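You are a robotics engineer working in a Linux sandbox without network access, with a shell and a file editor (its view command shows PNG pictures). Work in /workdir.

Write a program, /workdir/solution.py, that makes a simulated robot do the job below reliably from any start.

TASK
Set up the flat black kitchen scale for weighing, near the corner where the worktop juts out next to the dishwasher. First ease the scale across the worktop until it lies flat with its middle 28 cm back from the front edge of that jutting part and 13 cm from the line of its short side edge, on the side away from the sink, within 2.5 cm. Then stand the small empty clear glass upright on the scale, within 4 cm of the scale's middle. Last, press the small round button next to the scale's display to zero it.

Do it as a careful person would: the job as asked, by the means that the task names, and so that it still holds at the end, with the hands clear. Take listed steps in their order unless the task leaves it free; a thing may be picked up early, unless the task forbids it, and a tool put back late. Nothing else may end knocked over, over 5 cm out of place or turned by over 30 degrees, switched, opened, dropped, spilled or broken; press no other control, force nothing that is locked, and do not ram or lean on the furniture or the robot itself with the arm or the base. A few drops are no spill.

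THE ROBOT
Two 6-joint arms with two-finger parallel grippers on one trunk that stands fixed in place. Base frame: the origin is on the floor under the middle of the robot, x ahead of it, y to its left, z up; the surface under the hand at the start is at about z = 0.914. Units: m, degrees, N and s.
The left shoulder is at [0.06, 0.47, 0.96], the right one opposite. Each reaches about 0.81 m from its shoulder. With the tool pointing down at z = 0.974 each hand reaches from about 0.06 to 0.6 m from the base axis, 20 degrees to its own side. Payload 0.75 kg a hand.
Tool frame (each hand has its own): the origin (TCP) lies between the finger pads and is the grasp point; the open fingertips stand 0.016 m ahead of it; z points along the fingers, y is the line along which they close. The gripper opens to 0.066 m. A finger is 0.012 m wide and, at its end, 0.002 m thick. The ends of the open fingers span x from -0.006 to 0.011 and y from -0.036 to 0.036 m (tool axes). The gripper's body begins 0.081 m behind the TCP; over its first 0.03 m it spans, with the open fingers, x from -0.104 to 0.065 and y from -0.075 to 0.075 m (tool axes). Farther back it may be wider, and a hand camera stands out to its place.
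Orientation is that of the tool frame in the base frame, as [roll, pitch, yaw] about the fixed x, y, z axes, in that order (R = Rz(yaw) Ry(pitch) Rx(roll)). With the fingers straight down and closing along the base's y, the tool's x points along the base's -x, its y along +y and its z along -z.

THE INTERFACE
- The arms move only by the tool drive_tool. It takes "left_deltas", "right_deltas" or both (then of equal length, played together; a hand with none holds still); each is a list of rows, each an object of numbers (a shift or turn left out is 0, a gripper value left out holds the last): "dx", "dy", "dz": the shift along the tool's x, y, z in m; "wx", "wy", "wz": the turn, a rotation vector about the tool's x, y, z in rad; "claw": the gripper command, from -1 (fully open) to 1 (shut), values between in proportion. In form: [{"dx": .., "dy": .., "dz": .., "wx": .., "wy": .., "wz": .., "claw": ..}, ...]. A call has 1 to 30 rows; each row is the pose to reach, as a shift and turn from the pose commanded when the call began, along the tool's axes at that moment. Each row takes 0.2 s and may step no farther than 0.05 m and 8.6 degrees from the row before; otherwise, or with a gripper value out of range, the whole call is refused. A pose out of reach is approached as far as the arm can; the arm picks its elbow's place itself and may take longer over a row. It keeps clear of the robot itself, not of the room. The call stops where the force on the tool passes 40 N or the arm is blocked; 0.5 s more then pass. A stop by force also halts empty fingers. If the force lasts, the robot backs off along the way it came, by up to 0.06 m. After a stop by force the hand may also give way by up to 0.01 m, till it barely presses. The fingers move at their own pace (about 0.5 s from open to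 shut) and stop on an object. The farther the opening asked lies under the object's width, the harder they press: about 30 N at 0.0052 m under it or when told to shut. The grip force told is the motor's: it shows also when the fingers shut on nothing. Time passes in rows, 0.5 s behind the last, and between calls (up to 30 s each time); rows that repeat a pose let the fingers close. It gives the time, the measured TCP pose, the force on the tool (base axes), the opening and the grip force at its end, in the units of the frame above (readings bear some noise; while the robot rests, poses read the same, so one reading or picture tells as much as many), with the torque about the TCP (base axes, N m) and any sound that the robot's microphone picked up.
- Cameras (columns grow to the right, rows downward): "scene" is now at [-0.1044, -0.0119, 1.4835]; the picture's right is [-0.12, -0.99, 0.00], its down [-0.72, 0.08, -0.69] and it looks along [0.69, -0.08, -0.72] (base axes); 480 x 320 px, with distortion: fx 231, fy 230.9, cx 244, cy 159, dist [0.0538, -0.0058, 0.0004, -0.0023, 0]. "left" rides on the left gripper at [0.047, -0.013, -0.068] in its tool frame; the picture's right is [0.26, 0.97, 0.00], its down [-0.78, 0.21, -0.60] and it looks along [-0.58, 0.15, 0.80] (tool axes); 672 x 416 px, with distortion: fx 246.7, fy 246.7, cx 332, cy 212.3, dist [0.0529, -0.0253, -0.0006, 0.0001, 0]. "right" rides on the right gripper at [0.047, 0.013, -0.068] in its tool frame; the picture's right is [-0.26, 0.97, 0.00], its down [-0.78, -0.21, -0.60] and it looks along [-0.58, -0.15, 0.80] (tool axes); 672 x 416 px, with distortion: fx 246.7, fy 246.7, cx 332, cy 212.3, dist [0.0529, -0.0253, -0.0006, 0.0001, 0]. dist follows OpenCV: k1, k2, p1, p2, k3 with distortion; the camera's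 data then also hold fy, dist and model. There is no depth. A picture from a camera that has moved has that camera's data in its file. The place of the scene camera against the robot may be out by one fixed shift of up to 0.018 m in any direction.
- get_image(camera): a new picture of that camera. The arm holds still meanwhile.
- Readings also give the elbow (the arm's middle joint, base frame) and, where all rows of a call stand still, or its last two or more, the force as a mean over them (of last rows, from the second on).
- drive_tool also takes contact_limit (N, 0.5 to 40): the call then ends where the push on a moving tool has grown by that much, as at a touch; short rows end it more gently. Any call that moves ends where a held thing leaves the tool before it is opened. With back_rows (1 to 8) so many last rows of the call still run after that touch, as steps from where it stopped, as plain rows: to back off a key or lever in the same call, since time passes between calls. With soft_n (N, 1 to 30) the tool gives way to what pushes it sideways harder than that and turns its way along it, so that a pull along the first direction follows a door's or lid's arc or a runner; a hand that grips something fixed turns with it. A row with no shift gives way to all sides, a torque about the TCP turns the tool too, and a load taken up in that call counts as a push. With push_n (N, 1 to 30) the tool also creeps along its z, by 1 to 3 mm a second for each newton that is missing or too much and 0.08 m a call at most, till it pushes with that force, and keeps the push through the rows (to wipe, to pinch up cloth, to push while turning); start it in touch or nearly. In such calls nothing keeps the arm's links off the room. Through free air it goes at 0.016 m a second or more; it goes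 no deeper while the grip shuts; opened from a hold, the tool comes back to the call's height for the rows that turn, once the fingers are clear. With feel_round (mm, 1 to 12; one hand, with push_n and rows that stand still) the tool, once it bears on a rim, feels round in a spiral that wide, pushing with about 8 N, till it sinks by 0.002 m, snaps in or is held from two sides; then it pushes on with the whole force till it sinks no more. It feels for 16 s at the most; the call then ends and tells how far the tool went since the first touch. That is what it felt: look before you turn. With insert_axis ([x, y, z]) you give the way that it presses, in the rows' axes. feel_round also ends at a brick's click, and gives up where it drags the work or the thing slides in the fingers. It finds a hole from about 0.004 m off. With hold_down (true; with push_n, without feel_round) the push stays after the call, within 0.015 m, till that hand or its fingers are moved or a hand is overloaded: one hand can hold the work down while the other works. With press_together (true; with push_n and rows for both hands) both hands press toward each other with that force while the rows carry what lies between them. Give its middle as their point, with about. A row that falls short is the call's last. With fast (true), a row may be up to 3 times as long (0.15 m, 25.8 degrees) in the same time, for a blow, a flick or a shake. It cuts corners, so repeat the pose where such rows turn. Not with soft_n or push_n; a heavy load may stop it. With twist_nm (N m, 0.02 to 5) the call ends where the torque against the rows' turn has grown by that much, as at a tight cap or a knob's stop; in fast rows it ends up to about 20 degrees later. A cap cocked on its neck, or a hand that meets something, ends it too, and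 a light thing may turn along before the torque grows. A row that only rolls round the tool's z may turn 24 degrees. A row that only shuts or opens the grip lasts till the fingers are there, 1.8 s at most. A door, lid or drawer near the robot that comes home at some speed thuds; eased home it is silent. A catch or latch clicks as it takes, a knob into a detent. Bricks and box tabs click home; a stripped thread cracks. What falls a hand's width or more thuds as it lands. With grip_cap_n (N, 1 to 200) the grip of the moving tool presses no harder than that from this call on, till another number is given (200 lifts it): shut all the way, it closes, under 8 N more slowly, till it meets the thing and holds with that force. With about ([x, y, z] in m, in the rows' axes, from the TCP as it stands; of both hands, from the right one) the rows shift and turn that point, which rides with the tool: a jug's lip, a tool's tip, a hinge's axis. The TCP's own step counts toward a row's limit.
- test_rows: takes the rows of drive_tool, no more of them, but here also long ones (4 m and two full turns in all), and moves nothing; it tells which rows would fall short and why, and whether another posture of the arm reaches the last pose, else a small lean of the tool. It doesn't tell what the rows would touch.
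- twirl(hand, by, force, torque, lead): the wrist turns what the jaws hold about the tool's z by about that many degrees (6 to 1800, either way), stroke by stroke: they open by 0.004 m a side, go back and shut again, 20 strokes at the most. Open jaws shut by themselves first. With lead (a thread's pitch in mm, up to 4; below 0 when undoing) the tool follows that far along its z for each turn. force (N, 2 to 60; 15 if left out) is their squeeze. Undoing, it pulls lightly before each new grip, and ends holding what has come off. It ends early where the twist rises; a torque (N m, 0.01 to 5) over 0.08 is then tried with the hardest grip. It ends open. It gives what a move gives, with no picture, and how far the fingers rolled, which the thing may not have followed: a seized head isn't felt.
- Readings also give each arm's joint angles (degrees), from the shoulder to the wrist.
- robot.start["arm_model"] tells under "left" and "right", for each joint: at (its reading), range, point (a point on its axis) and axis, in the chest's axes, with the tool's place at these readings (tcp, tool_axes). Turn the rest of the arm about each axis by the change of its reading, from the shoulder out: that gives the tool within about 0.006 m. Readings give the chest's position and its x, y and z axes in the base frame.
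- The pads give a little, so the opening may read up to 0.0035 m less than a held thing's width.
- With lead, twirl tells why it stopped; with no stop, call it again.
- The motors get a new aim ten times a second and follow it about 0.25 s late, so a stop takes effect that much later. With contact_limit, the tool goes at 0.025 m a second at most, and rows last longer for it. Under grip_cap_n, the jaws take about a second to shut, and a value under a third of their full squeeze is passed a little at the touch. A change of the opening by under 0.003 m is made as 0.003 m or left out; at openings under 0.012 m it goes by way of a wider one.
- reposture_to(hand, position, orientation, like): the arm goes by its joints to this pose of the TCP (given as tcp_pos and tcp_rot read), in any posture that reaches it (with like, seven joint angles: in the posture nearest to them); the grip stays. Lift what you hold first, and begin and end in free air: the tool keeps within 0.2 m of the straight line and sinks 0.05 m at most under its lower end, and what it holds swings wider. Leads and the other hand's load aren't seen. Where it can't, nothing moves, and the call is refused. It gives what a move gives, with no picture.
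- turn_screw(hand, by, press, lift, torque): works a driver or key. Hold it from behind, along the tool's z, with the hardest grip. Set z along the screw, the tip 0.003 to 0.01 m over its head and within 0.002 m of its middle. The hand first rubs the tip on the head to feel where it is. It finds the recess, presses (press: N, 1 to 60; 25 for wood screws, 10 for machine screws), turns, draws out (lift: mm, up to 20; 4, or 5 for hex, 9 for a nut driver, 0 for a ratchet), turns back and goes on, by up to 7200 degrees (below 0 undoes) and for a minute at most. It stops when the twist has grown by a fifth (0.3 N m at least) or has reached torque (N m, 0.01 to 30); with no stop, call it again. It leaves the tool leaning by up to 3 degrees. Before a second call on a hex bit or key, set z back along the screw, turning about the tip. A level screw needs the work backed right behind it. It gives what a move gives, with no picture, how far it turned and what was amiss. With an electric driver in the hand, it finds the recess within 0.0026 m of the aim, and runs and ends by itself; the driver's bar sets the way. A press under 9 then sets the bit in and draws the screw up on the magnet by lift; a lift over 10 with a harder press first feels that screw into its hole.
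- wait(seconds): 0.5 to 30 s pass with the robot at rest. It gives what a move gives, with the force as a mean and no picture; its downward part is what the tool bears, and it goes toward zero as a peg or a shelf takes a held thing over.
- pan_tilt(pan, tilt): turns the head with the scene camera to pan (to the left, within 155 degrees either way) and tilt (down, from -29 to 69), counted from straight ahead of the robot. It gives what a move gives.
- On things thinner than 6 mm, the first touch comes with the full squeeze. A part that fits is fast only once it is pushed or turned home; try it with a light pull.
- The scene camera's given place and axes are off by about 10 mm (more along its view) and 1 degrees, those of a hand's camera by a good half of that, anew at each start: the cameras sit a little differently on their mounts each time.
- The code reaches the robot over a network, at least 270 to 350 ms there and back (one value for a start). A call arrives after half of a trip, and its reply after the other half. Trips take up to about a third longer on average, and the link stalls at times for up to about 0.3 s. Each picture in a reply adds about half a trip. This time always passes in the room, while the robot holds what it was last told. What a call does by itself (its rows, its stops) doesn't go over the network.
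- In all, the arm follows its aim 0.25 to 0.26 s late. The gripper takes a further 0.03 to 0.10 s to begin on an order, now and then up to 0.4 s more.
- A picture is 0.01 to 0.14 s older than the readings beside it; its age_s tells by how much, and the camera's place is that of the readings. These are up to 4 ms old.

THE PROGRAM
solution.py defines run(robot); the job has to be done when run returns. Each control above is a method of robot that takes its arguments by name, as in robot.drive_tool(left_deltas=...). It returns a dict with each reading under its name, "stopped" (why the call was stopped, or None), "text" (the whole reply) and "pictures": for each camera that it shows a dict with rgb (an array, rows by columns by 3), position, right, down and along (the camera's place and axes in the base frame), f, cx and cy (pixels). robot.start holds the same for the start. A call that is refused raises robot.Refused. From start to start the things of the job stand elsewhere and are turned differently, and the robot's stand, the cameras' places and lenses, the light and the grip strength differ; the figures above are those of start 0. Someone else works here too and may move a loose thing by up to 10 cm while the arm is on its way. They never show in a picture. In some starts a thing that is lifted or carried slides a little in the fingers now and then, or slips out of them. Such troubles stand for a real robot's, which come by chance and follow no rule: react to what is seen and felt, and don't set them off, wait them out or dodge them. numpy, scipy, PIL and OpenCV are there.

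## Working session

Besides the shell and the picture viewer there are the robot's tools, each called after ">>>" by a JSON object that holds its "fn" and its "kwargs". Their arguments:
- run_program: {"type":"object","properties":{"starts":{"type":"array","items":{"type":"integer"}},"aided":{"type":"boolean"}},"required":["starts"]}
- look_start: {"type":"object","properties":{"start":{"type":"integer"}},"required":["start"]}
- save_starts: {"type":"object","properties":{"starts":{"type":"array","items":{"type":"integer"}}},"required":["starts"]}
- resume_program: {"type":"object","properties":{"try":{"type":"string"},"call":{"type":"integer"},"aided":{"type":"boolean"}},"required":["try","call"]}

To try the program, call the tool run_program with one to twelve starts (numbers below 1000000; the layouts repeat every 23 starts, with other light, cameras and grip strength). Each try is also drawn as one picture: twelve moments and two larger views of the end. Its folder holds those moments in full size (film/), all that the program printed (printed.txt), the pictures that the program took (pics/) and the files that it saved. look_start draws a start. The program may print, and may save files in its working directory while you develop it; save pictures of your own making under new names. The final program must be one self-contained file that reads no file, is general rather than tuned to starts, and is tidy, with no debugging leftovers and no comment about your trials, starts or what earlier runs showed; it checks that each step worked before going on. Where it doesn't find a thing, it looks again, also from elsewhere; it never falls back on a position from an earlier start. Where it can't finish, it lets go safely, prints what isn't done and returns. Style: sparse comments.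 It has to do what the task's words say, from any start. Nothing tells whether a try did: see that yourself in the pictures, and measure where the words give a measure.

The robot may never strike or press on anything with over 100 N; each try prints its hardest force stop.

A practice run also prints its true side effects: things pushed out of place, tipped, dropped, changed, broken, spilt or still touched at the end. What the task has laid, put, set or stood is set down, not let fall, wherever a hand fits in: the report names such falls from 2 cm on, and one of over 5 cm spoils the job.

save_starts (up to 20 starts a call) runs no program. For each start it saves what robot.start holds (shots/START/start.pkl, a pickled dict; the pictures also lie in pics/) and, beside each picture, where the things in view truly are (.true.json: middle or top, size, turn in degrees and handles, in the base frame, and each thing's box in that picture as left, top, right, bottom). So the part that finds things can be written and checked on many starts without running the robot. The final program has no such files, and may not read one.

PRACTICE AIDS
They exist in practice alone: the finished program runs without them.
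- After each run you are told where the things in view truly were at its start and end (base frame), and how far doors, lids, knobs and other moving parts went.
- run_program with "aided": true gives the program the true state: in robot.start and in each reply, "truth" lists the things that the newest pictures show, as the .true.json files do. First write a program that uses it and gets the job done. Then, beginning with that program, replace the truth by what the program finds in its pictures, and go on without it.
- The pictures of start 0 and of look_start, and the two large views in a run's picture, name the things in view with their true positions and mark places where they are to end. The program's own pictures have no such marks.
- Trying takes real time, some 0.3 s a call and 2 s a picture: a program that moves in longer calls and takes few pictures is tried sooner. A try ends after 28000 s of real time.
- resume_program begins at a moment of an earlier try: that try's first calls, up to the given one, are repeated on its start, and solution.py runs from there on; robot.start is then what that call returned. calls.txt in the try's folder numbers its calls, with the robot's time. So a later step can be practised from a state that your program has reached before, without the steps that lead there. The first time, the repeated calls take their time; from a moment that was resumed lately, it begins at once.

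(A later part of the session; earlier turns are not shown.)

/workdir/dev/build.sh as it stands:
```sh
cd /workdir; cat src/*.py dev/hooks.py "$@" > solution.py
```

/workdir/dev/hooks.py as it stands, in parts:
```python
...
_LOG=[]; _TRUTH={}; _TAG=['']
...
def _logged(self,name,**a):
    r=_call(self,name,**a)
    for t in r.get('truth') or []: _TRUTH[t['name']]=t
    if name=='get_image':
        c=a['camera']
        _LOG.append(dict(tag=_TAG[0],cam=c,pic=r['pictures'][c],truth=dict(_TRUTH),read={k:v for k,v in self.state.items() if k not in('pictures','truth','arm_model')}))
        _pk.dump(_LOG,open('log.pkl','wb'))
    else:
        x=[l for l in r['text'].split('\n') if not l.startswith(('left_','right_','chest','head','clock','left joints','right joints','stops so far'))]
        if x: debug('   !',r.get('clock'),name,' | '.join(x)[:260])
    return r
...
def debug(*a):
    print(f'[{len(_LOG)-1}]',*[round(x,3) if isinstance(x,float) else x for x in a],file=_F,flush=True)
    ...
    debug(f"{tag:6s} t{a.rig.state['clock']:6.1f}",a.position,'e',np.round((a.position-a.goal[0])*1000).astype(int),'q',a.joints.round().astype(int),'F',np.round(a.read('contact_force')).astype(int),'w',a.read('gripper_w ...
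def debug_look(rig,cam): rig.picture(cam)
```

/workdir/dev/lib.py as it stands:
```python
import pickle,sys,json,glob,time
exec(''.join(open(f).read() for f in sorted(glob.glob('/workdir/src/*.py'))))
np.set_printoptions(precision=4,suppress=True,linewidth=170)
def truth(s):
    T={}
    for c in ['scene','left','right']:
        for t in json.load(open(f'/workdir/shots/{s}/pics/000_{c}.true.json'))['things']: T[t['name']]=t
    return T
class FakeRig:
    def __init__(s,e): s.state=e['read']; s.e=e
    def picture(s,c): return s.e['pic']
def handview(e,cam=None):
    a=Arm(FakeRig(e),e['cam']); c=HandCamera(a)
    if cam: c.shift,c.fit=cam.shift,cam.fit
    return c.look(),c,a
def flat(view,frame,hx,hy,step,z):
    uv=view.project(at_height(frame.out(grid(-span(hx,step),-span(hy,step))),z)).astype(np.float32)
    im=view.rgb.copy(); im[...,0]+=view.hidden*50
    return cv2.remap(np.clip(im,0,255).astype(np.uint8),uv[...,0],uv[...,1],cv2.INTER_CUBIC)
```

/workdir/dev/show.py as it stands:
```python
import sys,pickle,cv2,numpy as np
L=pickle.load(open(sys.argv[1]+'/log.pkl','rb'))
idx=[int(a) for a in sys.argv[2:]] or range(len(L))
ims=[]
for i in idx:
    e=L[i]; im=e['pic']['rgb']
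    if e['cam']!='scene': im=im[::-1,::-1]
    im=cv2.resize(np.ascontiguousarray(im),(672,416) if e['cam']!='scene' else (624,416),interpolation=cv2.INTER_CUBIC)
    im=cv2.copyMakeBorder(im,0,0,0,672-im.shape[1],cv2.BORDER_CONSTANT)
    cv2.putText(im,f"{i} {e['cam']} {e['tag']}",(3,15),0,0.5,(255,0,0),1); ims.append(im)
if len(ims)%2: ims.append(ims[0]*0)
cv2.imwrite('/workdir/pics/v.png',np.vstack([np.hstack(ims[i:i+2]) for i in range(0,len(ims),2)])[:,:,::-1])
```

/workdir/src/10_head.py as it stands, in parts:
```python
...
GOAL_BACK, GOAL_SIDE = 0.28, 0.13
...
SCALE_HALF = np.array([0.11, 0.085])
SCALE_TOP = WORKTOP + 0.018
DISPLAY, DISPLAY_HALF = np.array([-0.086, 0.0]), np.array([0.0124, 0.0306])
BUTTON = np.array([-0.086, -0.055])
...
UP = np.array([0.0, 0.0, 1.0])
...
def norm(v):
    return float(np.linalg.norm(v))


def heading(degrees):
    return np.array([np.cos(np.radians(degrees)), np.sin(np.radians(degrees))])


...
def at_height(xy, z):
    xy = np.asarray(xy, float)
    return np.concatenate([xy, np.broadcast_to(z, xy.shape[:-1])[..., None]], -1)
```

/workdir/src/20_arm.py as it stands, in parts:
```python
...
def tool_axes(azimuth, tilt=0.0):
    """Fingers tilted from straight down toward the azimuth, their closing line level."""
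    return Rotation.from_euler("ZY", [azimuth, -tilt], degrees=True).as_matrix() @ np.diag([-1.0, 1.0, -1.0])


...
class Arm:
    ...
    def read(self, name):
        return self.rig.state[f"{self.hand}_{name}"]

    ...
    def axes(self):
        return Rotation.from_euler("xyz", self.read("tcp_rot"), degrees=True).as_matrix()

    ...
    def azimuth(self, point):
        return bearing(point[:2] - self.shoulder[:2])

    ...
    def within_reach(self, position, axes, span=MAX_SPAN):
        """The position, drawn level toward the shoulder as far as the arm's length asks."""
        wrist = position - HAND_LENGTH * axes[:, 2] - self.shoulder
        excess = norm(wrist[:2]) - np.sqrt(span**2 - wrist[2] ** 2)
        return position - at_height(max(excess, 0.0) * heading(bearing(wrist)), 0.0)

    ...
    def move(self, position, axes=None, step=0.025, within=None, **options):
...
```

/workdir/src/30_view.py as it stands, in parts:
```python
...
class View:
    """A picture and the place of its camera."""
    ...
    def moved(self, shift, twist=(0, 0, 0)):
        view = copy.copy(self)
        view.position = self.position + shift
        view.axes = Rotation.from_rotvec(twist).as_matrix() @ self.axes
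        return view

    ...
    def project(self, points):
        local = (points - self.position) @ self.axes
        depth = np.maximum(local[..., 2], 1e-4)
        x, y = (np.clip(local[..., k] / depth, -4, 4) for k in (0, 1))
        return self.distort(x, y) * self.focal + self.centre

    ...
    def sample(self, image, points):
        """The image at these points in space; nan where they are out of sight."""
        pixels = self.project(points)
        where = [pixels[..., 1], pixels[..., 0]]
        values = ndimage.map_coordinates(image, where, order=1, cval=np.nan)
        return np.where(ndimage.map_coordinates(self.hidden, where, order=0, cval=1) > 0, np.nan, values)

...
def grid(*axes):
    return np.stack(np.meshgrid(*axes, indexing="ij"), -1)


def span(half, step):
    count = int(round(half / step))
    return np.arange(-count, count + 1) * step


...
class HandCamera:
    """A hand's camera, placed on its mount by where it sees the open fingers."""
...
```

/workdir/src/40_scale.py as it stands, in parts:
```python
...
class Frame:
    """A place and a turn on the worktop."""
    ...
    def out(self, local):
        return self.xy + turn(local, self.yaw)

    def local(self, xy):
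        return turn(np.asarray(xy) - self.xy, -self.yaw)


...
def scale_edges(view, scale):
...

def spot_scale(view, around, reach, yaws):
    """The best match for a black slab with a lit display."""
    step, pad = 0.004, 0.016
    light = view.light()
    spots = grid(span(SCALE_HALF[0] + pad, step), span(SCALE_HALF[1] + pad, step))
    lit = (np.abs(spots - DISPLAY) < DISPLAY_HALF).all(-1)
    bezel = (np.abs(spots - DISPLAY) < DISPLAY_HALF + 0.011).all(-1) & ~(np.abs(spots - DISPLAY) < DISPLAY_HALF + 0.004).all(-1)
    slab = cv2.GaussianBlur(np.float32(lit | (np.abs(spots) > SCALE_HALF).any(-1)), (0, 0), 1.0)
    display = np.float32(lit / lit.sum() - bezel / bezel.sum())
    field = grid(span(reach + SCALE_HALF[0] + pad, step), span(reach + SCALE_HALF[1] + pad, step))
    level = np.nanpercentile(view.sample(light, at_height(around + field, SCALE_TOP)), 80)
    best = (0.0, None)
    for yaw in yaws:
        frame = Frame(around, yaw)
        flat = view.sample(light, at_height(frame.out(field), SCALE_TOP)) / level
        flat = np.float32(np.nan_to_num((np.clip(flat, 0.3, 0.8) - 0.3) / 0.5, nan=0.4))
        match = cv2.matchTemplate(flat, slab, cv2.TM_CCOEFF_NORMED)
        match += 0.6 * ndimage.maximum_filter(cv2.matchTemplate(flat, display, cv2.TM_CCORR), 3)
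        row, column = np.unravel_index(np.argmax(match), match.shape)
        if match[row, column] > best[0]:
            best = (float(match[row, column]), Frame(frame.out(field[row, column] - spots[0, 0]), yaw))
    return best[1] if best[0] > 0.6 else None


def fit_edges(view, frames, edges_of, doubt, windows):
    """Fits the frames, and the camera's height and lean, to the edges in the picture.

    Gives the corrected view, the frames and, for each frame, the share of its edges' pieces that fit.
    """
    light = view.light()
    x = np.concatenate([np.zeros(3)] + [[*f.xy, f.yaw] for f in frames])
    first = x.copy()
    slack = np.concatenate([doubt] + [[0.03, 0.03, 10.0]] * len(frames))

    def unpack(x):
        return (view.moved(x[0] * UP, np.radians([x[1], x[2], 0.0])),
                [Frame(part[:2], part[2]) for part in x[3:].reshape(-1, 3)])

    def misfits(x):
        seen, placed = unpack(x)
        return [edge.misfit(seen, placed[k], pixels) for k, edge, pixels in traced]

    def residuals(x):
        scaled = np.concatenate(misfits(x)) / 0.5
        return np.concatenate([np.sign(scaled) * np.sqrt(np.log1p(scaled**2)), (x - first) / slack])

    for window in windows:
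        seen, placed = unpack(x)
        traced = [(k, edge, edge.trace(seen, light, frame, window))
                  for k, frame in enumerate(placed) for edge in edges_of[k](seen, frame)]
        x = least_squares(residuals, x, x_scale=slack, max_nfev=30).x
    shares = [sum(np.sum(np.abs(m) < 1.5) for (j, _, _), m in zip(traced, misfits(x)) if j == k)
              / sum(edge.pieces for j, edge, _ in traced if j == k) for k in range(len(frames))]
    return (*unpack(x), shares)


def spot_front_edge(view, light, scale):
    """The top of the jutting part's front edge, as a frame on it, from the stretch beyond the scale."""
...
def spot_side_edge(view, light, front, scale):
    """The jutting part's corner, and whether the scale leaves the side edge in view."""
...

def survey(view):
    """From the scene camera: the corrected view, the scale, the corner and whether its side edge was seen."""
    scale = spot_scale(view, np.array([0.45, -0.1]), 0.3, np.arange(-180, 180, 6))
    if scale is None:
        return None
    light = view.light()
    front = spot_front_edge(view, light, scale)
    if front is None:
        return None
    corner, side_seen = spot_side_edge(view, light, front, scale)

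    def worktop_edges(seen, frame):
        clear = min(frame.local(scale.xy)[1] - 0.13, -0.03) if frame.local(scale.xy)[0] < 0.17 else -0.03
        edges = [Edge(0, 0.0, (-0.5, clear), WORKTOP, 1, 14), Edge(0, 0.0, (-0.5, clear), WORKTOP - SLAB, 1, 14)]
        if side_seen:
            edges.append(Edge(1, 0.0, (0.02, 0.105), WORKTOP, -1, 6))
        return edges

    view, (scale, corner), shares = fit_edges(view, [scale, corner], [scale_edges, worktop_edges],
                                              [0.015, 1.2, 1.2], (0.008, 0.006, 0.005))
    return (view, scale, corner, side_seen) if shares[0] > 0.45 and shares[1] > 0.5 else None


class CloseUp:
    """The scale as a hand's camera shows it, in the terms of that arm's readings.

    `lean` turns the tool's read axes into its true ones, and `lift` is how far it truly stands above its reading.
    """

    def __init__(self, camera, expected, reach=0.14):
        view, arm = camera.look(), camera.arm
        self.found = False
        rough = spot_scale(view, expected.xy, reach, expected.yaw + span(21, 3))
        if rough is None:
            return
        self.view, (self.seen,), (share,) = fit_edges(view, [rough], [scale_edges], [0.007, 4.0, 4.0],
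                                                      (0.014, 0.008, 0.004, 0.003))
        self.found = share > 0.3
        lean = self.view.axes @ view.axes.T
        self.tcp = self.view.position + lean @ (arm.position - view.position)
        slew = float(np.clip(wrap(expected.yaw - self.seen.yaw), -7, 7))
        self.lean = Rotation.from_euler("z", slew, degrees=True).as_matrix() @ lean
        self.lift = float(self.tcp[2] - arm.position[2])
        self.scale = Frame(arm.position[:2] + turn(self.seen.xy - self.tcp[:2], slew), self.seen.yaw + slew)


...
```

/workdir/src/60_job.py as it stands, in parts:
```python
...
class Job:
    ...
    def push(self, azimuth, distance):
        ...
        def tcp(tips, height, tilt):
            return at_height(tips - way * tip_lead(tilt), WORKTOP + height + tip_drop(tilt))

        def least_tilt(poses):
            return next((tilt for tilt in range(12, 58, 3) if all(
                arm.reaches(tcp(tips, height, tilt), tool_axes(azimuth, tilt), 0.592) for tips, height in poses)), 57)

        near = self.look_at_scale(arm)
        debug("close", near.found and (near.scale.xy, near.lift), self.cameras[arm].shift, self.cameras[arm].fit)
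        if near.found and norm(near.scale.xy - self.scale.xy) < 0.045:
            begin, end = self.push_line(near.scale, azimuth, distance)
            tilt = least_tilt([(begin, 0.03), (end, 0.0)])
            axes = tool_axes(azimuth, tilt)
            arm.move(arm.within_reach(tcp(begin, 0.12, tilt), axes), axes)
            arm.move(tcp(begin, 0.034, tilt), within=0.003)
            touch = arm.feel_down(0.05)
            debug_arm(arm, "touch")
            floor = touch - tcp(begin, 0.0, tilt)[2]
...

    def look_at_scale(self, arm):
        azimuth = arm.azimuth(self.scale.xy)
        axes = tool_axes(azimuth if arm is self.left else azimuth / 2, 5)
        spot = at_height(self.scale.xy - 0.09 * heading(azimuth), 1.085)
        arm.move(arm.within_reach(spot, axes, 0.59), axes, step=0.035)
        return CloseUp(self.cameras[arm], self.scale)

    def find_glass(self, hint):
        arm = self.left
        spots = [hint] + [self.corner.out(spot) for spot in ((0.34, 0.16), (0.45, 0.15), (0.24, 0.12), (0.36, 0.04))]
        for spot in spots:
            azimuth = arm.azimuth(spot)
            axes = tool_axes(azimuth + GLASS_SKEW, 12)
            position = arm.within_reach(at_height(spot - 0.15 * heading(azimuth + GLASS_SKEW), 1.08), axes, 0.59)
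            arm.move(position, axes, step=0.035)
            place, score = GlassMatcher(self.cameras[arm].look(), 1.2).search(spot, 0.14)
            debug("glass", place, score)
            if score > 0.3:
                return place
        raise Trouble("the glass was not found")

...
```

View /workdir/pics/v.png

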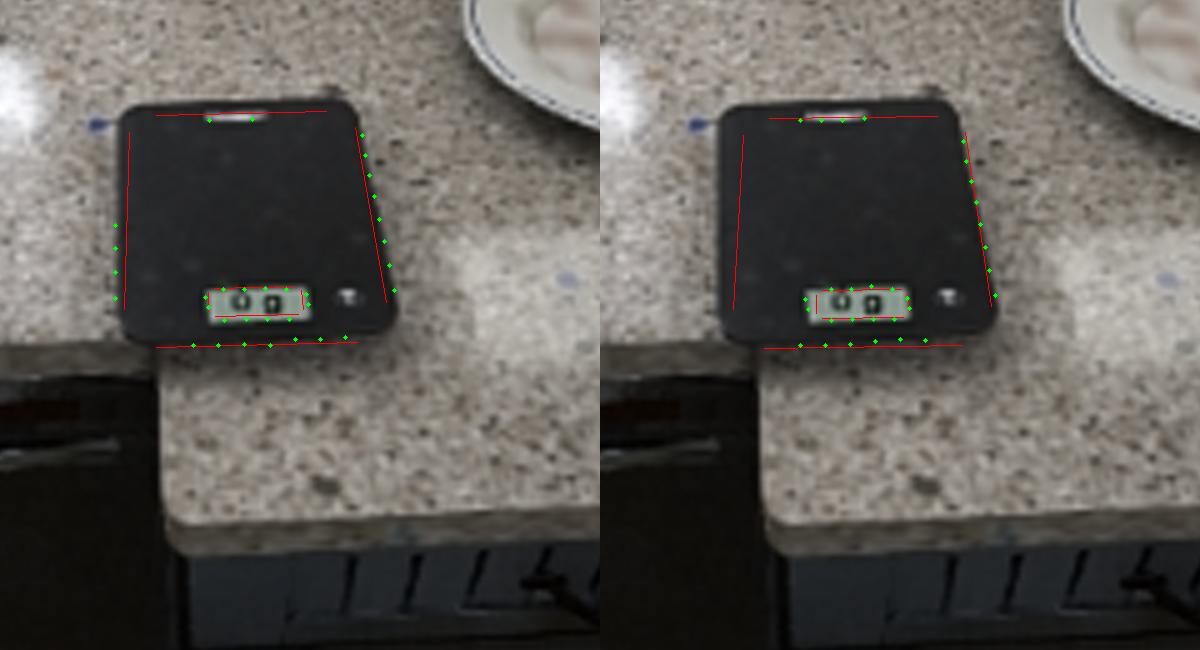

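```bash
cd /workdir; python3 - <<'E'
s=open('src/40_scale.py').read()
a=s.index("def spot_scale"); b=s.index("def fit_edges")
s=s[:a]+'''def spot_scale(view, around, reach, yaws):
    """The best match for the outline of a black slab with a lit display."""
    step, band = 0.004, 0.014
    light = view.light()
    spots = grid(span(SCALE_HALF[0] + band, step), span(SCALE_HALF[1] + band, step))
    beyond_slab, beyond_display = (np.abs(spots) - SCALE_HALF).max(-1), (np.abs(spots - DISPLAY) - DISPLAY_HALF).max(-1)
    outside, inside = beyond_slab > 0.001, (beyond_slab < -0.001) & (beyond_slab > -band) & (beyond_display > 0)
    lit, bezel = beyond_display < 0, (beyond_display > 0.004) & (beyond_display < 0.011)
    slab, display = (np.float32(bright / bright.sum() - dark / dark.sum()) for bright, dark in ((outside, inside), (lit, bezel)))
    field = grid(span(reach + SCALE_HALF[0] + band, step), span(reach + SCALE_HALF[1] + band, step))
    level = np.nanpercentile(view.sample(light, at_height(around + field, SCALE_TOP)), 75)
    best = (0.25, None)
    for yaw in yaws:
        frame = Frame(around, yaw)
        flat = view.sample(light, at_height(frame.out(field), SCALE_TOP)) / level
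        flat = np.float32(np.nan_to_num((np.clip(flat, 0.3, 0.8) - 0.3) / 0.5, nan=0.4))
        match = cv2.matchTemplate(flat, slab, cv2.TM_CCORR)
        match += 0.4 * ndimage.maximum_filter(cv2.matchTemplate(flat, display, cv2.TM_CCORR), 3)
        row, column = np.unravel_index(np.argmax(match), match.shape)
        if match[row, column] > best[0]:
            best = (float(match[row, column]), Frame(frame.out(field[row, column] - spots[0, 0]), yaw))
    return best[1]


'''+s[b:]
s=s.replace('''def fit_edges(view, frames, edges_of, doubt, windows):
    """Fits the frames, and the camera's height and lean, to the edges in the picture.

    Gives the corrected view, the frames and, for each frame, the share of its edges' pieces that fit.
    """
    light = view.light()
    x = np.concatenate([np.zeros(3)] + [[*f.xy, f.yaw] for f in frames])
    first = x.copy()
    slack = np.concatenate([doubt] + [[0.03, 0.03, 10.0]] * len(frames))

    def unpack(x):
        return (view.moved(x[0] * UP, np.radians([x[1], x[2], 0.0])),
                [Frame(part[:2], part[2]) for part in x[3:].reshape(-1, 3)])
''','''def corrected(view, correction):
    """The view from a camera that stands higher (m) and leans about x and y (degrees)."""
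    return view.moved(correction[0] * UP, np.radians([correction[1], correction[2], 0.0]))


def fit_edges(view, correction, frames, edges_of, doubt, windows):
    """Fits the camera's correction and the frames to the edges in the picture.

    Gives these and, for each frame, the share of its edges' pieces that fit.
    """
    light = view.light()
    x = np.concatenate([correction] + [[*f.xy, f.yaw] for f in frames])
    first = np.concatenate([np.zeros(3), x[3:]])
    slack = np.concatenate([doubt] + [[0.05, 0.05, 10.0]] * len(frames))

    def unpack(x):
        return corrected(view, x), [Frame(part[:2], part[2]) for part in x[3:].reshape(-1, 3)]
''')
s=s.replace('''    return (*unpack(x), shares)
''','''    return x[:3], unpack(x)[1], shares


def fit_scale(view, around, reach, yaws, guesses, doubt, windows):
    """Fits the scale from each guess of the camera's correction; gives the best correction, scale and share."""
    fits = []
    for guess in guesses:
        rough = spot_scale(corrected(view, guess), around, reach, yaws)
        if rough is not None:
            correction, (scale,), (share,) = fit_edges(view, guess, [rough], [scale_edges], doubt, windows)
            fits.append((correction, scale, share))
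            if share > 0.85:
                break
    return max(fits, key=lambda fit: fit[2], default=(None, None, 0.0))
''')
a=s.index("def survey"); b=s.index("    def worktop_edges")
s=s[:a]+'''def survey(view):
    """From the scene camera: the corrected view, the scale, the corner and whether its side edge was seen."""
    doubt = [0.015, 1.2, 1.2]
    correction, scale, share = fit_scale(view, np.array([0.45, -0.1]), 0.3, np.arange(-180, 180, 6),
                                         [(lift, 0, 0) for lift in (0, -0.025, 0.025, -0.045)], doubt, (0.012, 0.007, 0.005))
    if share < 0.6:
        return None
    seen, light = corrected(view, correction), view.light()
    front = spot_front_edge(seen, light, scale)
    if front is None:
        return None
    corner, side_seen = spot_side_edge(seen, light, front, scale)

'''+s[b:]
a=s.index("    view, (scale, corner), shares"); b=s.index("class CloseUp")
s=s[:a]+'''    correction, (scale, corner), shares = fit_edges(view, correction, [scale, corner], [scale_edges, worktop_edges],
                                                    doubt, (0.008, 0.005))
    return (corrected(view, correction), scale, corner, side_seen) if min(shares) > 0.6 else None


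'''+s[b:]
a=s.index("        self.found = False"); b=s.index("        lean = self.view.axes")
s=s[:a]+'''        guesses = [(0, 0, 0)] + [(0, *3.5 * heading(way)) for way in range(0, 360, 60)]
        correction, self.seen, self.share = fit_scale(view, expected.xy, reach, expected.yaw + span(21, 3), guesses,
                                                      [0.007, 4.0, 4.0], (0.014, 0.008, 0.004, 0.003))
        self.found = self.share > 0.35
        if not self.found:
            return
        self.view = corrected(view, correction)
'''+s[b:]
open('src/40_scale.py','w').write(s)
E
cat > dev/t8.py <<'E'
exec(open('/workdir/dev/lib.py').read())
import os
np.set_printoptions(precision=3)
_fe=fit_edges; SH=[]
def fit_edges(*a):
    o=_fe(*a); SH.append(np.round(o[2],2)); return o
def check(name,pic,T):
    SH.clear(); t0=time.time(); r=survey(View(pic))
    b=np.array(T['near end of the bench']['top'][:2]); sc=np.array(T['kitchen scale']['centre'][:2]); err=b+[-.155,-.075]-sc
    if r is None: print(name,'NONE',*SH); return
    v,s,c,seen=r; e=np.array([GOAL_BACK,-GOAL_SIDE])-c.local(s.xy)
    print(name,'rel',np.round((e-err)*1000),'abs',np.round((s.xy-sc)*1000),'' if seen else 'hidden',*SH,round(time.time()-t0,1))
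if sys.argv[1]=='shots':
    for s in range(23): check(s,pickle.load(open(f'shots/{s}/start.pkl','rb'))['pictures']['scene'],truth(s))
else:
  for r in sys.argv[1:]:
    for i,e in enumerate(pickle.load(open(r+'/log.pkl','rb'))[:8]):
        if e['cam']=='scene': check(f'{r} {i}',e['pic'],e['truth'])
E
cat > dev/t9.py <<'E'
exec(open('/workdir/dev/lib.py').read())
np.set_printoptions(precision=3)
_fe=fit_edges; SH=[]
def fit_edges(*a):
    o=_fe(*a); SH.append(np.round(o[2][0],2)); return o
L=pickle.load(open(sys.argv[1]+'/log.pkl','rb')); cams={}; ims=[]
want=[int(a) for a in sys.argv[2:]]
for i,e in enumerate(L):
    if e['cam']=='scene' or i>max(want): continue
    v,c,a=handview(e,cams.get(e['cam'])); cams[e['cam']]=c
    if i not in want: continue
    t=e['truth']['kitchen scale']; SH.clear(); t0=time.time()
    n=CloseUp(c,Frame(np.array(t['centre'][:2])+[.01,-.015],t['yaw']+90))
    print(i,e['cam'],*SH,n.found and (n.scale.xy-t['centre'][:2],round(n.lift,4),Rotation.from_matrix(n.lean).as_rotvec(degrees=True)),round(time.time()-t0,1),c.shift,round(c.fit,2))
    im=v.rgb.copy(); im[...,0]+=v.hidden*40; im=np.clip(im,0,255).astype(np.uint8)
    if n.found:
        for ed in scale_edges(n.view,n.seen):
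            p=n.view.project(at_height(n.seen.out(ed.spots(np.linspace(*ed.stretch,9),0)),ed.z))
            cv2.polylines(im,[np.int32(p*16)],False,(255,0,0),1,cv2.LINE_AA,4)
        cv2.circle(im,tuple(np.int32(n.view.project(at_height(n.seen.out(BUTTON),SCALE_TOP+.003)))),2,(0,255,0),-1)
    ims.append(im[::-1,::-1])
if len(ims)%2: ims.append(ims[0]*0)
cv2.imwrite('/workdir/pics/v.png',np.vstack([np.hstack(ims[i:i+2]) for i in range(0,len(ims),2)])[:,:,::-1])
E
python3 dev/t8.py shots; python3 dev/t8.py runs/009_start0 runs/011_start0; python3 dev/t9.py runs/009_start0 2 4; python3 dev/t9.py runs/010_start0 2;  python3 dev/t9.py runs/011_start0 2 8
```

```text
0 rel [ 1. -0.] abs [-6. 10.]  [0.86] [0.84 0.94] 1.3
1 rel [-1. 16.] abs [ 4. -3.] hidden [0.91] [0.91 0.86] 1.8
2 rel [-0.  1.] abs [ 5. -2.]  [0.89] [0.86 0.94] 1.3
3 rel [-2.  2.] abs [ -7. -13.]  [0.89] [0.89 0.91] 2.5
4 rel [1. 0.] abs [-2.  8.]  [0.91] [0.91 0.91] 1.2
5 rel [0. 2.] abs [-1.  4.] hidden [0.89] [0.89 0.86] 1.5
6 rel [1. 1.] abs [-17. -20.]  [0.84] [0.84] [0.7] [0.84] [0.89 0.91] 4.4
7 rel [ 2. -0.] abs [ 6. 18.]  [0.98] [0.98 0.94] 1.2
8 rel [ 1. -0.] abs [ 5. 13.]  [0.93] [0.93 0.94] 1.4
9 rel [-0.  3.] abs [-0. -7.]  [0.82] [0.82] [0.82] [0.82] [0.82 0.94] 3.3
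10 rel [-0.  2.] abs [-0.  1.]  [0.75] [0.75] [0.75] [0.73] [0.8  0.88] 5.1
11 rel [ 4. -1.] abs [-4. -1.]  [0.89] [0.89 0.79] 1.2
12 rel [ 2. -0.] abs [-5.  5.]  [0.86] [0.86 0.94] 1.3
13 rel [ 1. -1.] abs [-6. 10.]  [0.89] [0.86 0.94] 1.3
14 rel [1. 2.] abs [7. 2.]  [0.89] [0.89 0.76] 1.5
15 rel [0. 1.] abs [ 4. -3.]  [0.84] [0.84] [0.84] [0.84] [0.84 0.94] 4.7
16 rel [2. 9.] abs [10. 12.] hidden [0.73] [0.7] [0.73] [0.73] [0.73 0.89] 4.2
17 rel [0. 8.] abs [-3.  4.] hidden [0.82] [0.82] [0.82] [0.82] [0.82 0.89] 3.7
18 rel [ 0. 21.] abs [ 2. -1.] hidden [0.91] [0.91 0.93] 1.6
19 rel [2. 0.] abs [-13.  -1.]  [0.8] [0.8] [0.7] [0.8] [0.82 0.94] 5.0
20 rel [-1.  5.] abs [-13.  -4.]  [0.73] [0.73] [0.73] [0.73] [0.73 0.91] 3.7
21 rel [-1.  2.] abs [9. 5.]  [0.84] [0.82] [0.82] [0.82] [0.82 0.88] 3.8
22 rel [1. 1.] abs [-11.  -8.]  [0.93] [0.93 0.88] 1.2
runs/009_start0 1 rel [ 1. -0.] abs [-5. 11.]  [0.89] [0.89 0.91] 1.4
runs/009_start0 3 rel [ 1. -0.] abs [-5. 11.]  [0.89] [0.89 0.91] 1.3
runs/009_start0 5 rel [ 1. -0.] abs [-6. 11.]  [0.86] [0.86 0.91] 1.4
runs/009_start0 7 rel [ 1. -0.] abs [-6. 11.]  [0.86] [0.86 0.91] 1.3
runs/011_start0 1 rel [ 2. -1.] abs [-10.  14.]  [0.86] [0.8  0.91] 2.5
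runs/011_start0 3 rel [ 2. -1.] abs [-9. 13.]  [0.82] [0.84] [0.61] [0.84] [0.82 0.91] 5.2
runs/011_start0 5 rel [ 2. -1.] abs [-9. 14.]  [0.59] [0.84] [0.61] [0.82] [0.82 0.91] 5.3
runs/011_start0 7 rel [ 2. -1.] abs [-9. 13.]  [0.82] [0.86] [0.82 0.94] 3.5
2 left 0.3 0.09 0.27 0.25 0.14 0.16 0.25 False 8.3 [0.006 0.003 0.001] 0.43
4 left 0.27 0.09 0.25 0.23 0.14 0.25 0.23 False 6.1 [ 0.006  0.003 -0.002] 0.46
2 right 0.82 0.82 0.82 0.82 0.82 0.82 0.82 (array([-0.003,  0.002]), 0.0032, array([-0.907, -0.723,  4.763])) 6.5 [-0.    -0.004  0.005] 0.77
2 left 0.45 0.34 0.34 0.34 0.43 0.43 0.41 (array([-0.037, -0.022]), 0.0041, array([-5.315,  8.893, -5.797])) 5.1 [0.003 0.005 0.009] 0.61
8 left 0.45 0.34 0.32 0.43 0.45 0.45 0.45 (array([ 0.006, -0.014]), 0.0163, array([-1.768,  2.358, -2.774])) 4.9 [0.003 0.005 0.009] 0.61
```

View /workdir/pics/v.png

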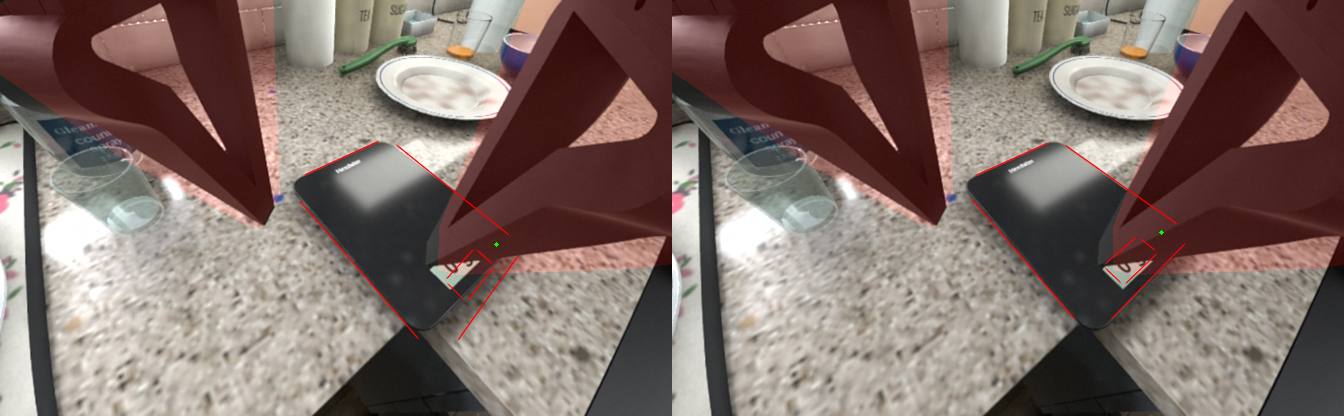

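```bash
cd /workdir
cat > dev/t10.py <<'E'
exec(open('/workdir/dev/lib.py').read())
E={'left':pickle.load(open('runs/011_start0/log.pkl','rb'))[2],'right':pickle.load(open('runs/010_start0/log.pkl','rb'))[2]}
for hand,e in E.items():
    c=HandCamera(None); c.fit=1
    v,c,a=handview(e,c); P=a.axes.T@(v.position-a.position); R=a.axes.T@v.axes
    def vis(xy,pos,axes):
        w=copy.copy(v); w.position=pos+axes@P; w.axes=axes@R; f=Frame(xy,0); out=[]
        for ed in scale_edges(w,f):
            out.append(np.mean([np.isfinite(w.moved(s).sample(w.hidden,at_height(f.out(ed.spots(np.linspace(*ed.stretch,9),0)),ed.z))).mean() for s in np.array([[.02,0,0],[-.02,0,0],[0,.02,0],[0,-.02,0]])]))
        return np.mean(out[::2]),np.mean(out[1::2])
    res=[]
    for tilt in (10,20,30,40):
      for z in (1.06,1.09,1.12,1.15):
        for back in (.02,.05,.08,.11,.14,.17,.2):
          for sk in (-15,0,15,30):
            r=[];bk=[]
            for xy in np.array([(.33,-.07),(.4,-.14),(.44,-.05),(.5,-.17),(.55,-.07),(.6,-.12)]):
                az=a.azimuth(xy); axes=tool_axes(az+sk*a.side,tilt); p=a.within_reach(at_height(xy-back*heading(az),z),axes,.59)
                r.append(vis(xy,p,axes)); bk.append(norm(p[:2]-xy))
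            r=np.array(r); res.append((r.min(0).sum()+r.mean(0).sum(),tilt,z,back,sk,r.min(0).round(2),r.mean(0).round(2),np.round(bk,2)))
    res.sort(key=lambda r:-r[0])
    for z in (1.06,1.09,1.12,1.15):
        for r in [r for r in res if r[2]==z][:3]: print(hand,*r[1:])
E
python3 dev/t10.py
```

```text
left 40 1.06 0.17 -15 [0.93 1.  ] [0.94 1.  ] [0.17 0.17 0.17 0.17 0.17 0.17]
left 40 1.06 0.2 -15 [0.92 1.  ] [0.93 1.  ] [0.2 0.2 0.2 0.2 0.2 0.2]
left 40 1.06 0.17 0 [0.91 1.  ] [0.92 1.  ] [0.17 0.17 0.17 0.17 0.17 0.17]
left 40 1.09 0.2 -15 [1. 1.] [1. 1.] [0.2 0.2 0.2 0.2 0.2 0.2]
left 40 1.09 0.2 0 [0.96 1.  ] [0.96 1.  ] [0.2 0.2 0.2 0.2 0.2 0.2]
left 40 1.09 0.17 -15 [0.93 1.  ] [0.94 1.  ] [0.17 0.17 0.17 0.17 0.17 0.17]
left 30 1.12 0.17 -15 [0.95 1.  ] [0.97 1.  ] [0.17 0.17 0.17 0.19 0.17 0.22]
left 30 1.12 0.2 -15 [0.95 1.  ] [0.97 1.  ] [0.2  0.2  0.2  0.2  0.2  0.22]
left 40 1.12 0.2 -15 [0.94 1.  ] [0.96 1.  ] [0.2 0.2 0.2 0.2 0.2 0.2]
left 30 1.15 0.2 -15 [0.99 1.  ] [1. 1.] [0.2  0.2  0.2  0.22 0.2  0.24]
left 30 1.15 0.2 0 [0.97 1.  ] [0.99 1.  ] [0.2  0.2  0.2  0.21 0.2  0.23]
left 30 1.15 0.17 -15 [0.94 1.  ] [0.97 1.  ] [0.17 0.17 0.17 0.22 0.17 0.24]
right 40 1.06 0.17 -15 [0.92 1.  ] [0.93 1.  ] [0.17 0.17 0.17 0.17 0.17 0.17]
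right 40 1.06 0.2 0 [0.93 0.98] [0.94 1.  ] [0.2 0.2 0.2 0.2 0.2 0.2]
right 40 1.06 0.17 0 [0.92 1.  ] [0.92 1.  ] [0.17 0.17 0.17 0.17 0.17 0.17]
right 40 1.09 0.2 -15 [0.99 1.  ] [0.99 1.  ] [0.2 0.2 0.2 0.2 0.2 0.2]
right 40 1.09 0.2 0 [0.96 1.  ] [0.97 1.  ] [0.2 0.2 0.2 0.2 0.2 0.2]
right 30 1.09 0.17 0 [0.91 0.99] [0.92 1.  ] [0.17 0.17 0.17 0.17 0.17 0.17]
right 30 1.12 0.2 -15 [0.96 1.  ] [0.97 1.  ] [0.2 0.2 0.2 0.2 0.2 0.2]
right 30 1.12 0.17 -15 [0.95 1.  ] [0.96 1.  ] [0.17 0.17 0.17 0.17 0.17 0.17]
right 30 1.12 0.2 0 [0.94 1.  ] [0.96 1.  ] [0.2 0.2 0.2 0.2 0.2 0.2]
right 30 1.15 0.2 -15 [1. 1.] [1. 1.] [0.2 0.2 0.2 0.2 0.2 0.2]
right 30 1.15 0.2 0 [0.97 1.  ] [0.98 1.  ] [0.2 0.2 0.2 0.2 0.2 0.2]
right 20 1.15 0.17 -15 [0.95 1.  ] [0.96 1.  ] [0.17 0.17 0.17 0.17 0.17 0.17]
```

```bash
cd /workdir; python3 - <<'E'
s=open('src/60_job.py').read()
a=s.index("    def look_at_scale"); b=s.index("    def find_glass")
s=s[:a]+'''    def look_at_scale(self, arm):
        """From where the whole scale shows below the fingers."""
        azimuth = arm.azimuth(self.scale.xy)
        axes = tool_axes(azimuth - 15 * arm.side, 30)
        arm.move(arm.within_reach(at_height(self.scale.xy - 0.17 * heading(azimuth), 1.12), axes, 0.59), axes, step=0.035)
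        near = CloseUp(self.cameras[arm], self.scale)
        debug("close", near.share, near.found and (near.scale.xy, near.lift, Rotation.from_matrix(near.lean).as_rotvec(degrees=True)), self.cameras[arm].shift, self.cameras[arm].fit)
        return near

'''+s[b:]
s=s.replace('''        debug("close", near.found and (near.scale.xy, near.lift), self.cameras[arm].shift, self.cameras[arm].fit)
''','')
open('src/60_job.py','w').write(s)
s=open('src/40_scale.py').read()
s=s.replace("range(0, 360, 60)]","range(0, 360, 90)]").replace("if share > 0.85:","if share > 0.8:")
open('src/40_scale.py','w').write(s)
s=open('dev/hooks.py').read()
s=s.replace("def debug_look","""def _tr():
    return ' '.join(f"{k.split()[-1]}{np.round(_TRUTH[k]['centre'],3)}y{_TRUTH[k]['yaw']:.0f}t{_TRUTH[k]['tilt']}" for k in ('kitchen scale','juice glass') if k in _TRUTH)
_SEEN=['']
def debug_look""")
s=s.replace("        _pk.dump(_LOG,open('log.pkl','wb'))\n","        _pk.dump(_LOG[-1],open(f'log{len(_LOG)-1:03d}.pkl','wb'))\n        if _tr()!=_SEEN[0]: _SEEN[0]=_tr(); debug('   TRUTH',c,_tr())\n")
open('dev/hooks.py','w').write(s)
s=open('dev/lib.py').read()
s+='''def load(run):
    import os
    if not os.path.exists(run): run=glob.glob(f'/workdir/runs/{int(run):03d}_*')[0]
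    if os.path.exists(run+'/log.pkl'): return pickle.load(open(run+'/log.pkl','rb'))
    return [pickle.load(open(f,'rb')) for f in sorted(glob.glob(run+'/log*.pkl'))]
'''
open('dev/lib.py','w').write(s)
E
sed -i "s#^L=pickle.load(open(sys.argv\[1\]+'/log.pkl','rb'))#L=load(sys.argv[1])#" dev/t9.py dev/show.py
sed -i "1s#.*#exec(open('/workdir/dev/lib.py').read())#" dev/show.py
sed -i "s#pickle.load(open(r+'/log.pkl','rb'))\[:8\]#load(r)#" dev/t8.py
sh dev/build.sh
```

```text
(no output)
```

>>> {"fn": "run_program", "kwargs": {"starts": [0], "aided": true}}

```text
start 0: the program crashed; ended at 333 s after 174 calls; force stops 2, the hardest at 40 N; side effects: none; picture: runs/012_start0/film.png
truly, at the start (base frame, m): kitchen scale middle [0.443, -0.05, 0.923], turned -90.0 degrees; near end of the bench top [0.655, -0.045, 0.914], turned -90.0 degrees; juice glass middle [0.614, 0.191, 0.952], turned -112.0 degrees; kitchen scale tare button middle [0.357, -0.105, 0.933], slid to -0.0 (shut 0.0, open 0.002); dishwasher start button middle [0.377, 0.182, 0.808], slid to -0.0 (shut 0.0, open 0.003); dishwasher quick button middle [0.377, 0.24, 0.808], slid to -0.0 (shut 0.0, open 0.003); dishwasher power button middle [0.377, 0.298, 0.808], slid to -0.0 (shut 0.0, open 0.003); used dinner plate middle [0.615, -0.36, 0.926], turned -90.0 degrees; cutlery drawer middle [0.526, -0.289, 0.751], slid to 0.0 (shut 0.0, open 0.59); spray trigger middle [0.715, 0.165, 1.144], turned to -0.0 degrees (shut 0.0, open 22.0)
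truly, at the end (base frame, m): kitchen scale middle [0.499, -0.104, 0.923], turned -84.0 degrees; near end of the bench top [0.655, -0.045, 0.914], turned -90.0 degrees; juice glass middle [0.509, -0.113, 0.97], turned -156.0 degrees; kitchen scale tare button middle [0.419, -0.168, 0.933], slid to -0.0 (shut 0.0, open 0.002); cutlery drawer middle [0.526, -0.289, 0.751], slid to 0.0 (shut 0.0, open 0.59); used dinner plate middle [0.615, -0.36, 0.926], turned -90.0 degrees; salad spinner bowl middle [0.588, 0.442, 0.984], turned -90.0 degrees; salad spinner basket middle [0.588, 0.442, 0.977], turned -90.0 degrees; dishwasher start button middle [0.377, 0.182, 0.808], slid to -0.0 (shut 0.0, open 0.003); dishwasher power button middle [0.377, 0.298, 0.808], slid to -0.0 (shut 0.0, open 0.003); striped tea towel middle [0.478, 0.698, 0.929], its own corners [[0.507, 0.805, 0.843], [0.314, 0.666, 0.861], [0.511, 0.6, 0.921], [0.376, 0.711, 0.941]], 25% lying open; dishwasher quick button middle [0.377, 0.24, 0.808], slid to -0.0 (shut 0.0, open 0.003); utensil drawer middle [0.522, -0.289, 0.564], slid to 0.0 (shut 0.0, open 0.59); frying pan middle [0.699, 0.52, 0.986], turned 77.0 degrees; printed drying mat middle [0.666, 0.503, 0.917], turned -90.0 degrees; dish brush middle [0.8, -0.365, 0.934], turned -88.0 degrees
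truly, parts that move: kitchen scale tare button slides from 0 (shut) to 2 (open) mm: -0 at the start, -0 to -0 on the way, -0 at the end; dishwasher start button slides from 0 (shut) to 3 (open) mm: -0 at the start, -0 to -0 on the way, -0 at the end; dishwasher quick button slides from 0 (shut) to 3 (open) mm: -0 at the start, -0 to -0 on the way, -0 at the end; dishwasher power button slides from 0 (shut) to 3 (open) mm: -0 at the start, -0 to -0 on the way, -0 at the end; cutlery drawer slides from 0 (shut) to 590 (open) mm: 0 at the start, 0 to 0 on the way, 0 at the end; spray trigger turns from 0 (shut) to 22 (open) degrees: -0 at the start, -0 to -0 on the way, -0 at the end; utensil drawer slides from 0 (shut) to 590 (open) mm: 0 at the start, 0 to 0 on the way, 0 at the end
Traceback (most recent call last):
  File "solution.py", line 922, in run
    job.zero()
    ~~~~~~~~^^
  File "solution.py", line 899, in zero
    scale = near.scale
            ^^^^^^^^^^
AttributeError: 'CloseUp' object has no attribute 'scale'. Did you mean: 'share'?
```

```bash
cd /workdir; cat $(ls -d runs/*|tail -1)/dbg.txt
```

```text
[0]    TRUTH right scale[ 0.443 -0.05   0.923]y-90t0 glass[0.614 0.191 0.952]y-112t0
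[1] scale error [ 0.0576 -0.0705] 1.424 True
[2] close 0.773 (array([ 0.4415, -0.068 ]), 0.010103523765206068, array([-2.1723,  3.0369, -1.6287])) [ 0.007   0.0027 -0.0016] 0.729
[2] touch  t  35.7 [0.4404 0.0448 0.9285] e [ 1 -1  5] q [-41  33  71 -23  59  56] F [ 8 -4 15] w 0.065
[2] floor -0.005 27
[2] push   t  38.4 [0.4416 0.0278 0.9316] e [ 2  5 -2] q [-43  36  65 -22  62  53] F [-18  21  -3] w 0.066
[2] push   t  40.1 [0.4403 0.001  0.9326] e [ 0  1 -1] q [-45  40  58 -20  64  50] F [-21  26  -2] w 0.066
[2] push   t  41.5 [ 0.4398 -0.023   0.9324] e [-1  0 -1] q [-47  44  50 -19  66  47] F [-21  25  -6] w 0.066
[2] push   t  43.1 [ 0.4404 -0.0449  0.9325] e [-1  0 -1] q [-48  50  39 -18  71  44] F [-25  30  -7] w 0.066
[3]    TRUTH scene scale[ 0.44  -0.134  0.923]y-91t0 glass[0.614 0.191 0.952]y-112t0
[4]    TRUTH scene scale[ 0.44  -0.135  0.923]y-91t0 glass[0.614 0.191 0.952]y-112t0
[4] scale error [0.0602 0.0167] 0.363 True
[5] close 0.614 (array([ 0.4354, -0.123 ]), 0.008581635369964369, array([-1.985 , -1.3731,  5.6713])) [-0.0004 -0.004   0.0051] 0.771
[5] touch  t  81.8 [ 0.438  -0.2336  0.9334] e [ 0 -1  7] q [ 27  17  93  12  65 -68] F [ 5  1 22] w 0.066
[5] floor 0.001 12
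[6] scale error [0.0603 0.0167] 0.343 True
[7] close 0.568 (array([ 0.4332, -0.1337]), 0.002413699666789393, array([-2.9278, -2.133 ,  6.9977])) [-0.0004 -0.004   0.0051] 0.771
[7] touch  t 123.9 [ 0.4376 -0.2436  0.9336] e [2 1 8] q [ 26  16  95  12  64 -70] F [ 5  1 23] w 0.066
[7] floor 0.002 12
[7] push   t 126.4 [ 0.437  -0.2283  0.9387] e [ 2 -3  0] q [ 28  17  92  11  66 -67] F [-13 -10  -3] w 0.066
[7] push   t 127.9 [ 0.4364 -0.2071  0.9391] e [ 2 -1  1] q [ 31  18  89  11  67 -64] F [-12 -12  -2] w 0.066
[8]    TRUTH scene scale[ 0.435 -0.114  0.923]y-87t0 glass[0.614 0.191 0.952]y-112t0
[9] scale error [ 0.0644 -0.0041] 4.067 True
[10] close 0.591 (array([ 0.4301, -0.1024]), 0.007558144726781402, array([-1.8474, -1.627 ,  5.9694])) [-0.0004 -0.004   0.0051] 0.771
[10] touch  t 171.4 [ 0.2952 -0.1029  0.9322] e [1 2 6] q [ 62  14  97 -12  63  65] F [ 1  3 18] w 0.065
[10] floor 0.0 12
[10] push   t 174.1 [ 0.32  -0.104  0.939] e [-3  0  2] q [ 59  17  92 -11  66  62] F [-12 -13   2] w 0.066
[10] push   t 175.8 [ 0.3496 -0.1035  0.9388] e [-2  0  2] q [ 56  19  88 -11  66  59] F [-13 -14   1] w 0.066
[10] push   t 177.4 [ 0.3805 -0.1019  0.9375] e [0 1 0] q [ 53  23  83 -10  67  55] F [-16 -13   0] w 0.066
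[11]    TRUTH scene scale[ 0.499 -0.104  0.923]y-84t0 glass[0.614 0.191 0.952]y-112t0
[12] scale error [-0.0008 -0.0147] 7.764 True
[13] close 0.818 (array([ 0.501 , -0.1178]), 0.011303188574921297, array([-1.5011,  2.9386, -0.4014])) [ 0.007   0.0027 -0.0016] 0.729
[13]    ! 204.1 drive_tool stopped in row 4 (left hand): the force on the tool passed its limit at 40 N (the readings are from after the stop); the commanded pose is now the measured one
[13]    ! 205.6 drive_tool stopped in row 1 (left hand): the force on the tool passed its limit at 40 N (the readings are from after the stop); the commanded pose is now the measured one
[13] touch  t 205.6 [0.5028 0.0026 1.0226] e [0 0 0] q [-37  46  34 -33  74  54] F [ 3 -1  0] w 0.066
[13] floor 0.089 42
[14] scale error [-0.0005 -0.0143] 7.739 True
[14] hint [0.6219 0.2135 0.947 ] 0.401
[15] close 0.864 (array([ 0.5   , -0.1231]), 0.0050053992792802315, array([-2.7041,  2.1871, -1.5336])) [ 0.007   0.0027 -0.0016] 0.729
[15] left sees (array([ 0.5   , -0.1231]), 0.0050053992792802315)
[16] glass [0.6279 0.1955 0.951 ] 0.548
[17] servo 0.11 [0.6107 0.1707 0.9569] [ 0.0056 -0.004 ] 0.424
[18] servo 0.07 [0.605  0.1743 0.9582] [ 0.0196 -0.012 ] 0.51
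[19] servo 0.045 [0.6044 0.1754 0.9575] [0.0042 0.018 ] 0.525
[20] servo 0.025 [0.6072 0.1755 0.9575] [0.0182 0.03  ] 0.534
[20] grasp  t 256.8 [0.6066 0.1748 0.9607] e [-1 -1  0] q [ -37   29   93  104   27 -117] F [-16   9   4] w 0.066
[22]    TRUTH left scale[ 0.499 -0.104  0.923]y-84t0 glass[0.614 0.19  0.952]y-113t0
[22] shut   t 259.4 [0.6073 0.1746 0.9609] e [ 0 -1  0] q [ -36   29   93  104   27 -117] F [-15   8   4] w 0.055
[23]    TRUTH left scale[ 0.499 -0.104  0.923]y-84t0 glass[0.613 0.19  0.967]y-112t0
[23] carry  t 266.1 [0.5919 0.1313 0.9817] e [ 0 -1  5] q [ -40   28   90   98   24 -110] F [-16  13   1] w 0.055
[23] carry  t 267.9 [0.5767 0.0907 0.9767] e [0 1 0] q [ -43   30   88  100   22 -110] F [-14  12   2] w 0.055
[23] carry  t 269.9 [0.5611 0.0464 0.9904] e [ 0 -1 -1] q [ -46   31   83   91   19 -100] F [-14  14   2] w 0.055
[23] carry  t 271.6 [0.5461 0.0054 0.9918] e [0 1 1] q [-48  33  78  85  15 -91] F [-13  13   3] w 0.055
[23] carry  t 273.2 [ 0.5305 -0.0377  0.9902] e [ 0  0 -1] q [-51  37  73  78  13 -83] F [-12  15   4] w 0.055
[23] carry  t 275.3 [ 0.5154 -0.0818  0.9909] e [ 0 -1  0] q [-53  41  64  51  11 -54] F [-10  18   4] w 0.055
[23] carry  t 277.7 [ 0.5011 -0.1213  0.9882] e [ 1  2 -3] q [-55  47  54  24  13 -26] F [-14  27  -1] w 0.055
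[24]    TRUTH left scale[ 0.499 -0.104  0.923]y-84t0 glass[ 0.51  -0.11   0.977]y-155t2
[25] lower  t 279.8 [ 0.5003 -0.1239  0.9893] e [ 0 -1  2] q [-55  47  54  25  11 -26] F [ 1 -5  3] w 0.055
[26]    TRUTH scene scale[ 0.499 -0.104  0.923]y-84t0 glass[ 0.509 -0.113  0.978]y-156t1
[26] lower  t 281.4 [ 0.4997 -0.1239  0.9869] e [ 0 -1  3] q [-55  47  55  26  11 -27] F [ 2 -4  4] w 0.055
[27]    TRUTH scene scale[ 0.499 -0.104  0.923]y-84t0 glass[ 0.509 -0.113  0.975]y-156t1
[27] lower  t 283.0 [ 0.4998 -0.1239  0.9841] e [ 0 -1  3] q [-55  47  55  27  11 -28] F [ 2 -5  5] w 0.055
[28]    TRUTH scene scale[ 0.499 -0.104  0.923]y-84t0 glass[ 0.509 -0.112  0.973]y-156t1
[28] lower  t 284.7 [ 0.4994 -0.1237  0.9814] e [-1 -1  4] q [-55  47  55  28  10 -30] F [ 2 -6  4] w 0.055
[29]    TRUTH scene scale[ 0.499 -0.104  0.923]y-84t0 glass[ 0.509 -0.112  0.97 ]y-156t1
[29] lower  t 286.3 [ 0.4997 -0.1244  0.9812] e [ 0 -1  6] q [-55  47  55  29  10 -30] F [0 0 6] w 0.055
[30]    TRUTH scene scale[ 0.499 -0.104  0.923]y-84t0 glass[ 0.509 -0.113  0.97 ]y-156t1
[31]    TRUTH left scale[ 0.499 -0.104  0.923]y-84t0 glass[ 0.509 -0.113  0.97 ]y-156t0
[33] close 0.614 (array([ 0.4943, -0.0938]), 0.007932457910755142, array([-2.2191, -1.5079,  6.2196])) [-0.0004 -0.004   0.0051] 0.771
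[33] glyphs 0.05 [ 0.4943 -0.0938] 0.008
[34] button (array([ 0.4873, -0.1022]), 0.00383539645646791, array([-2.4852,  8.5551,  6.6215]))
[35] button False
```

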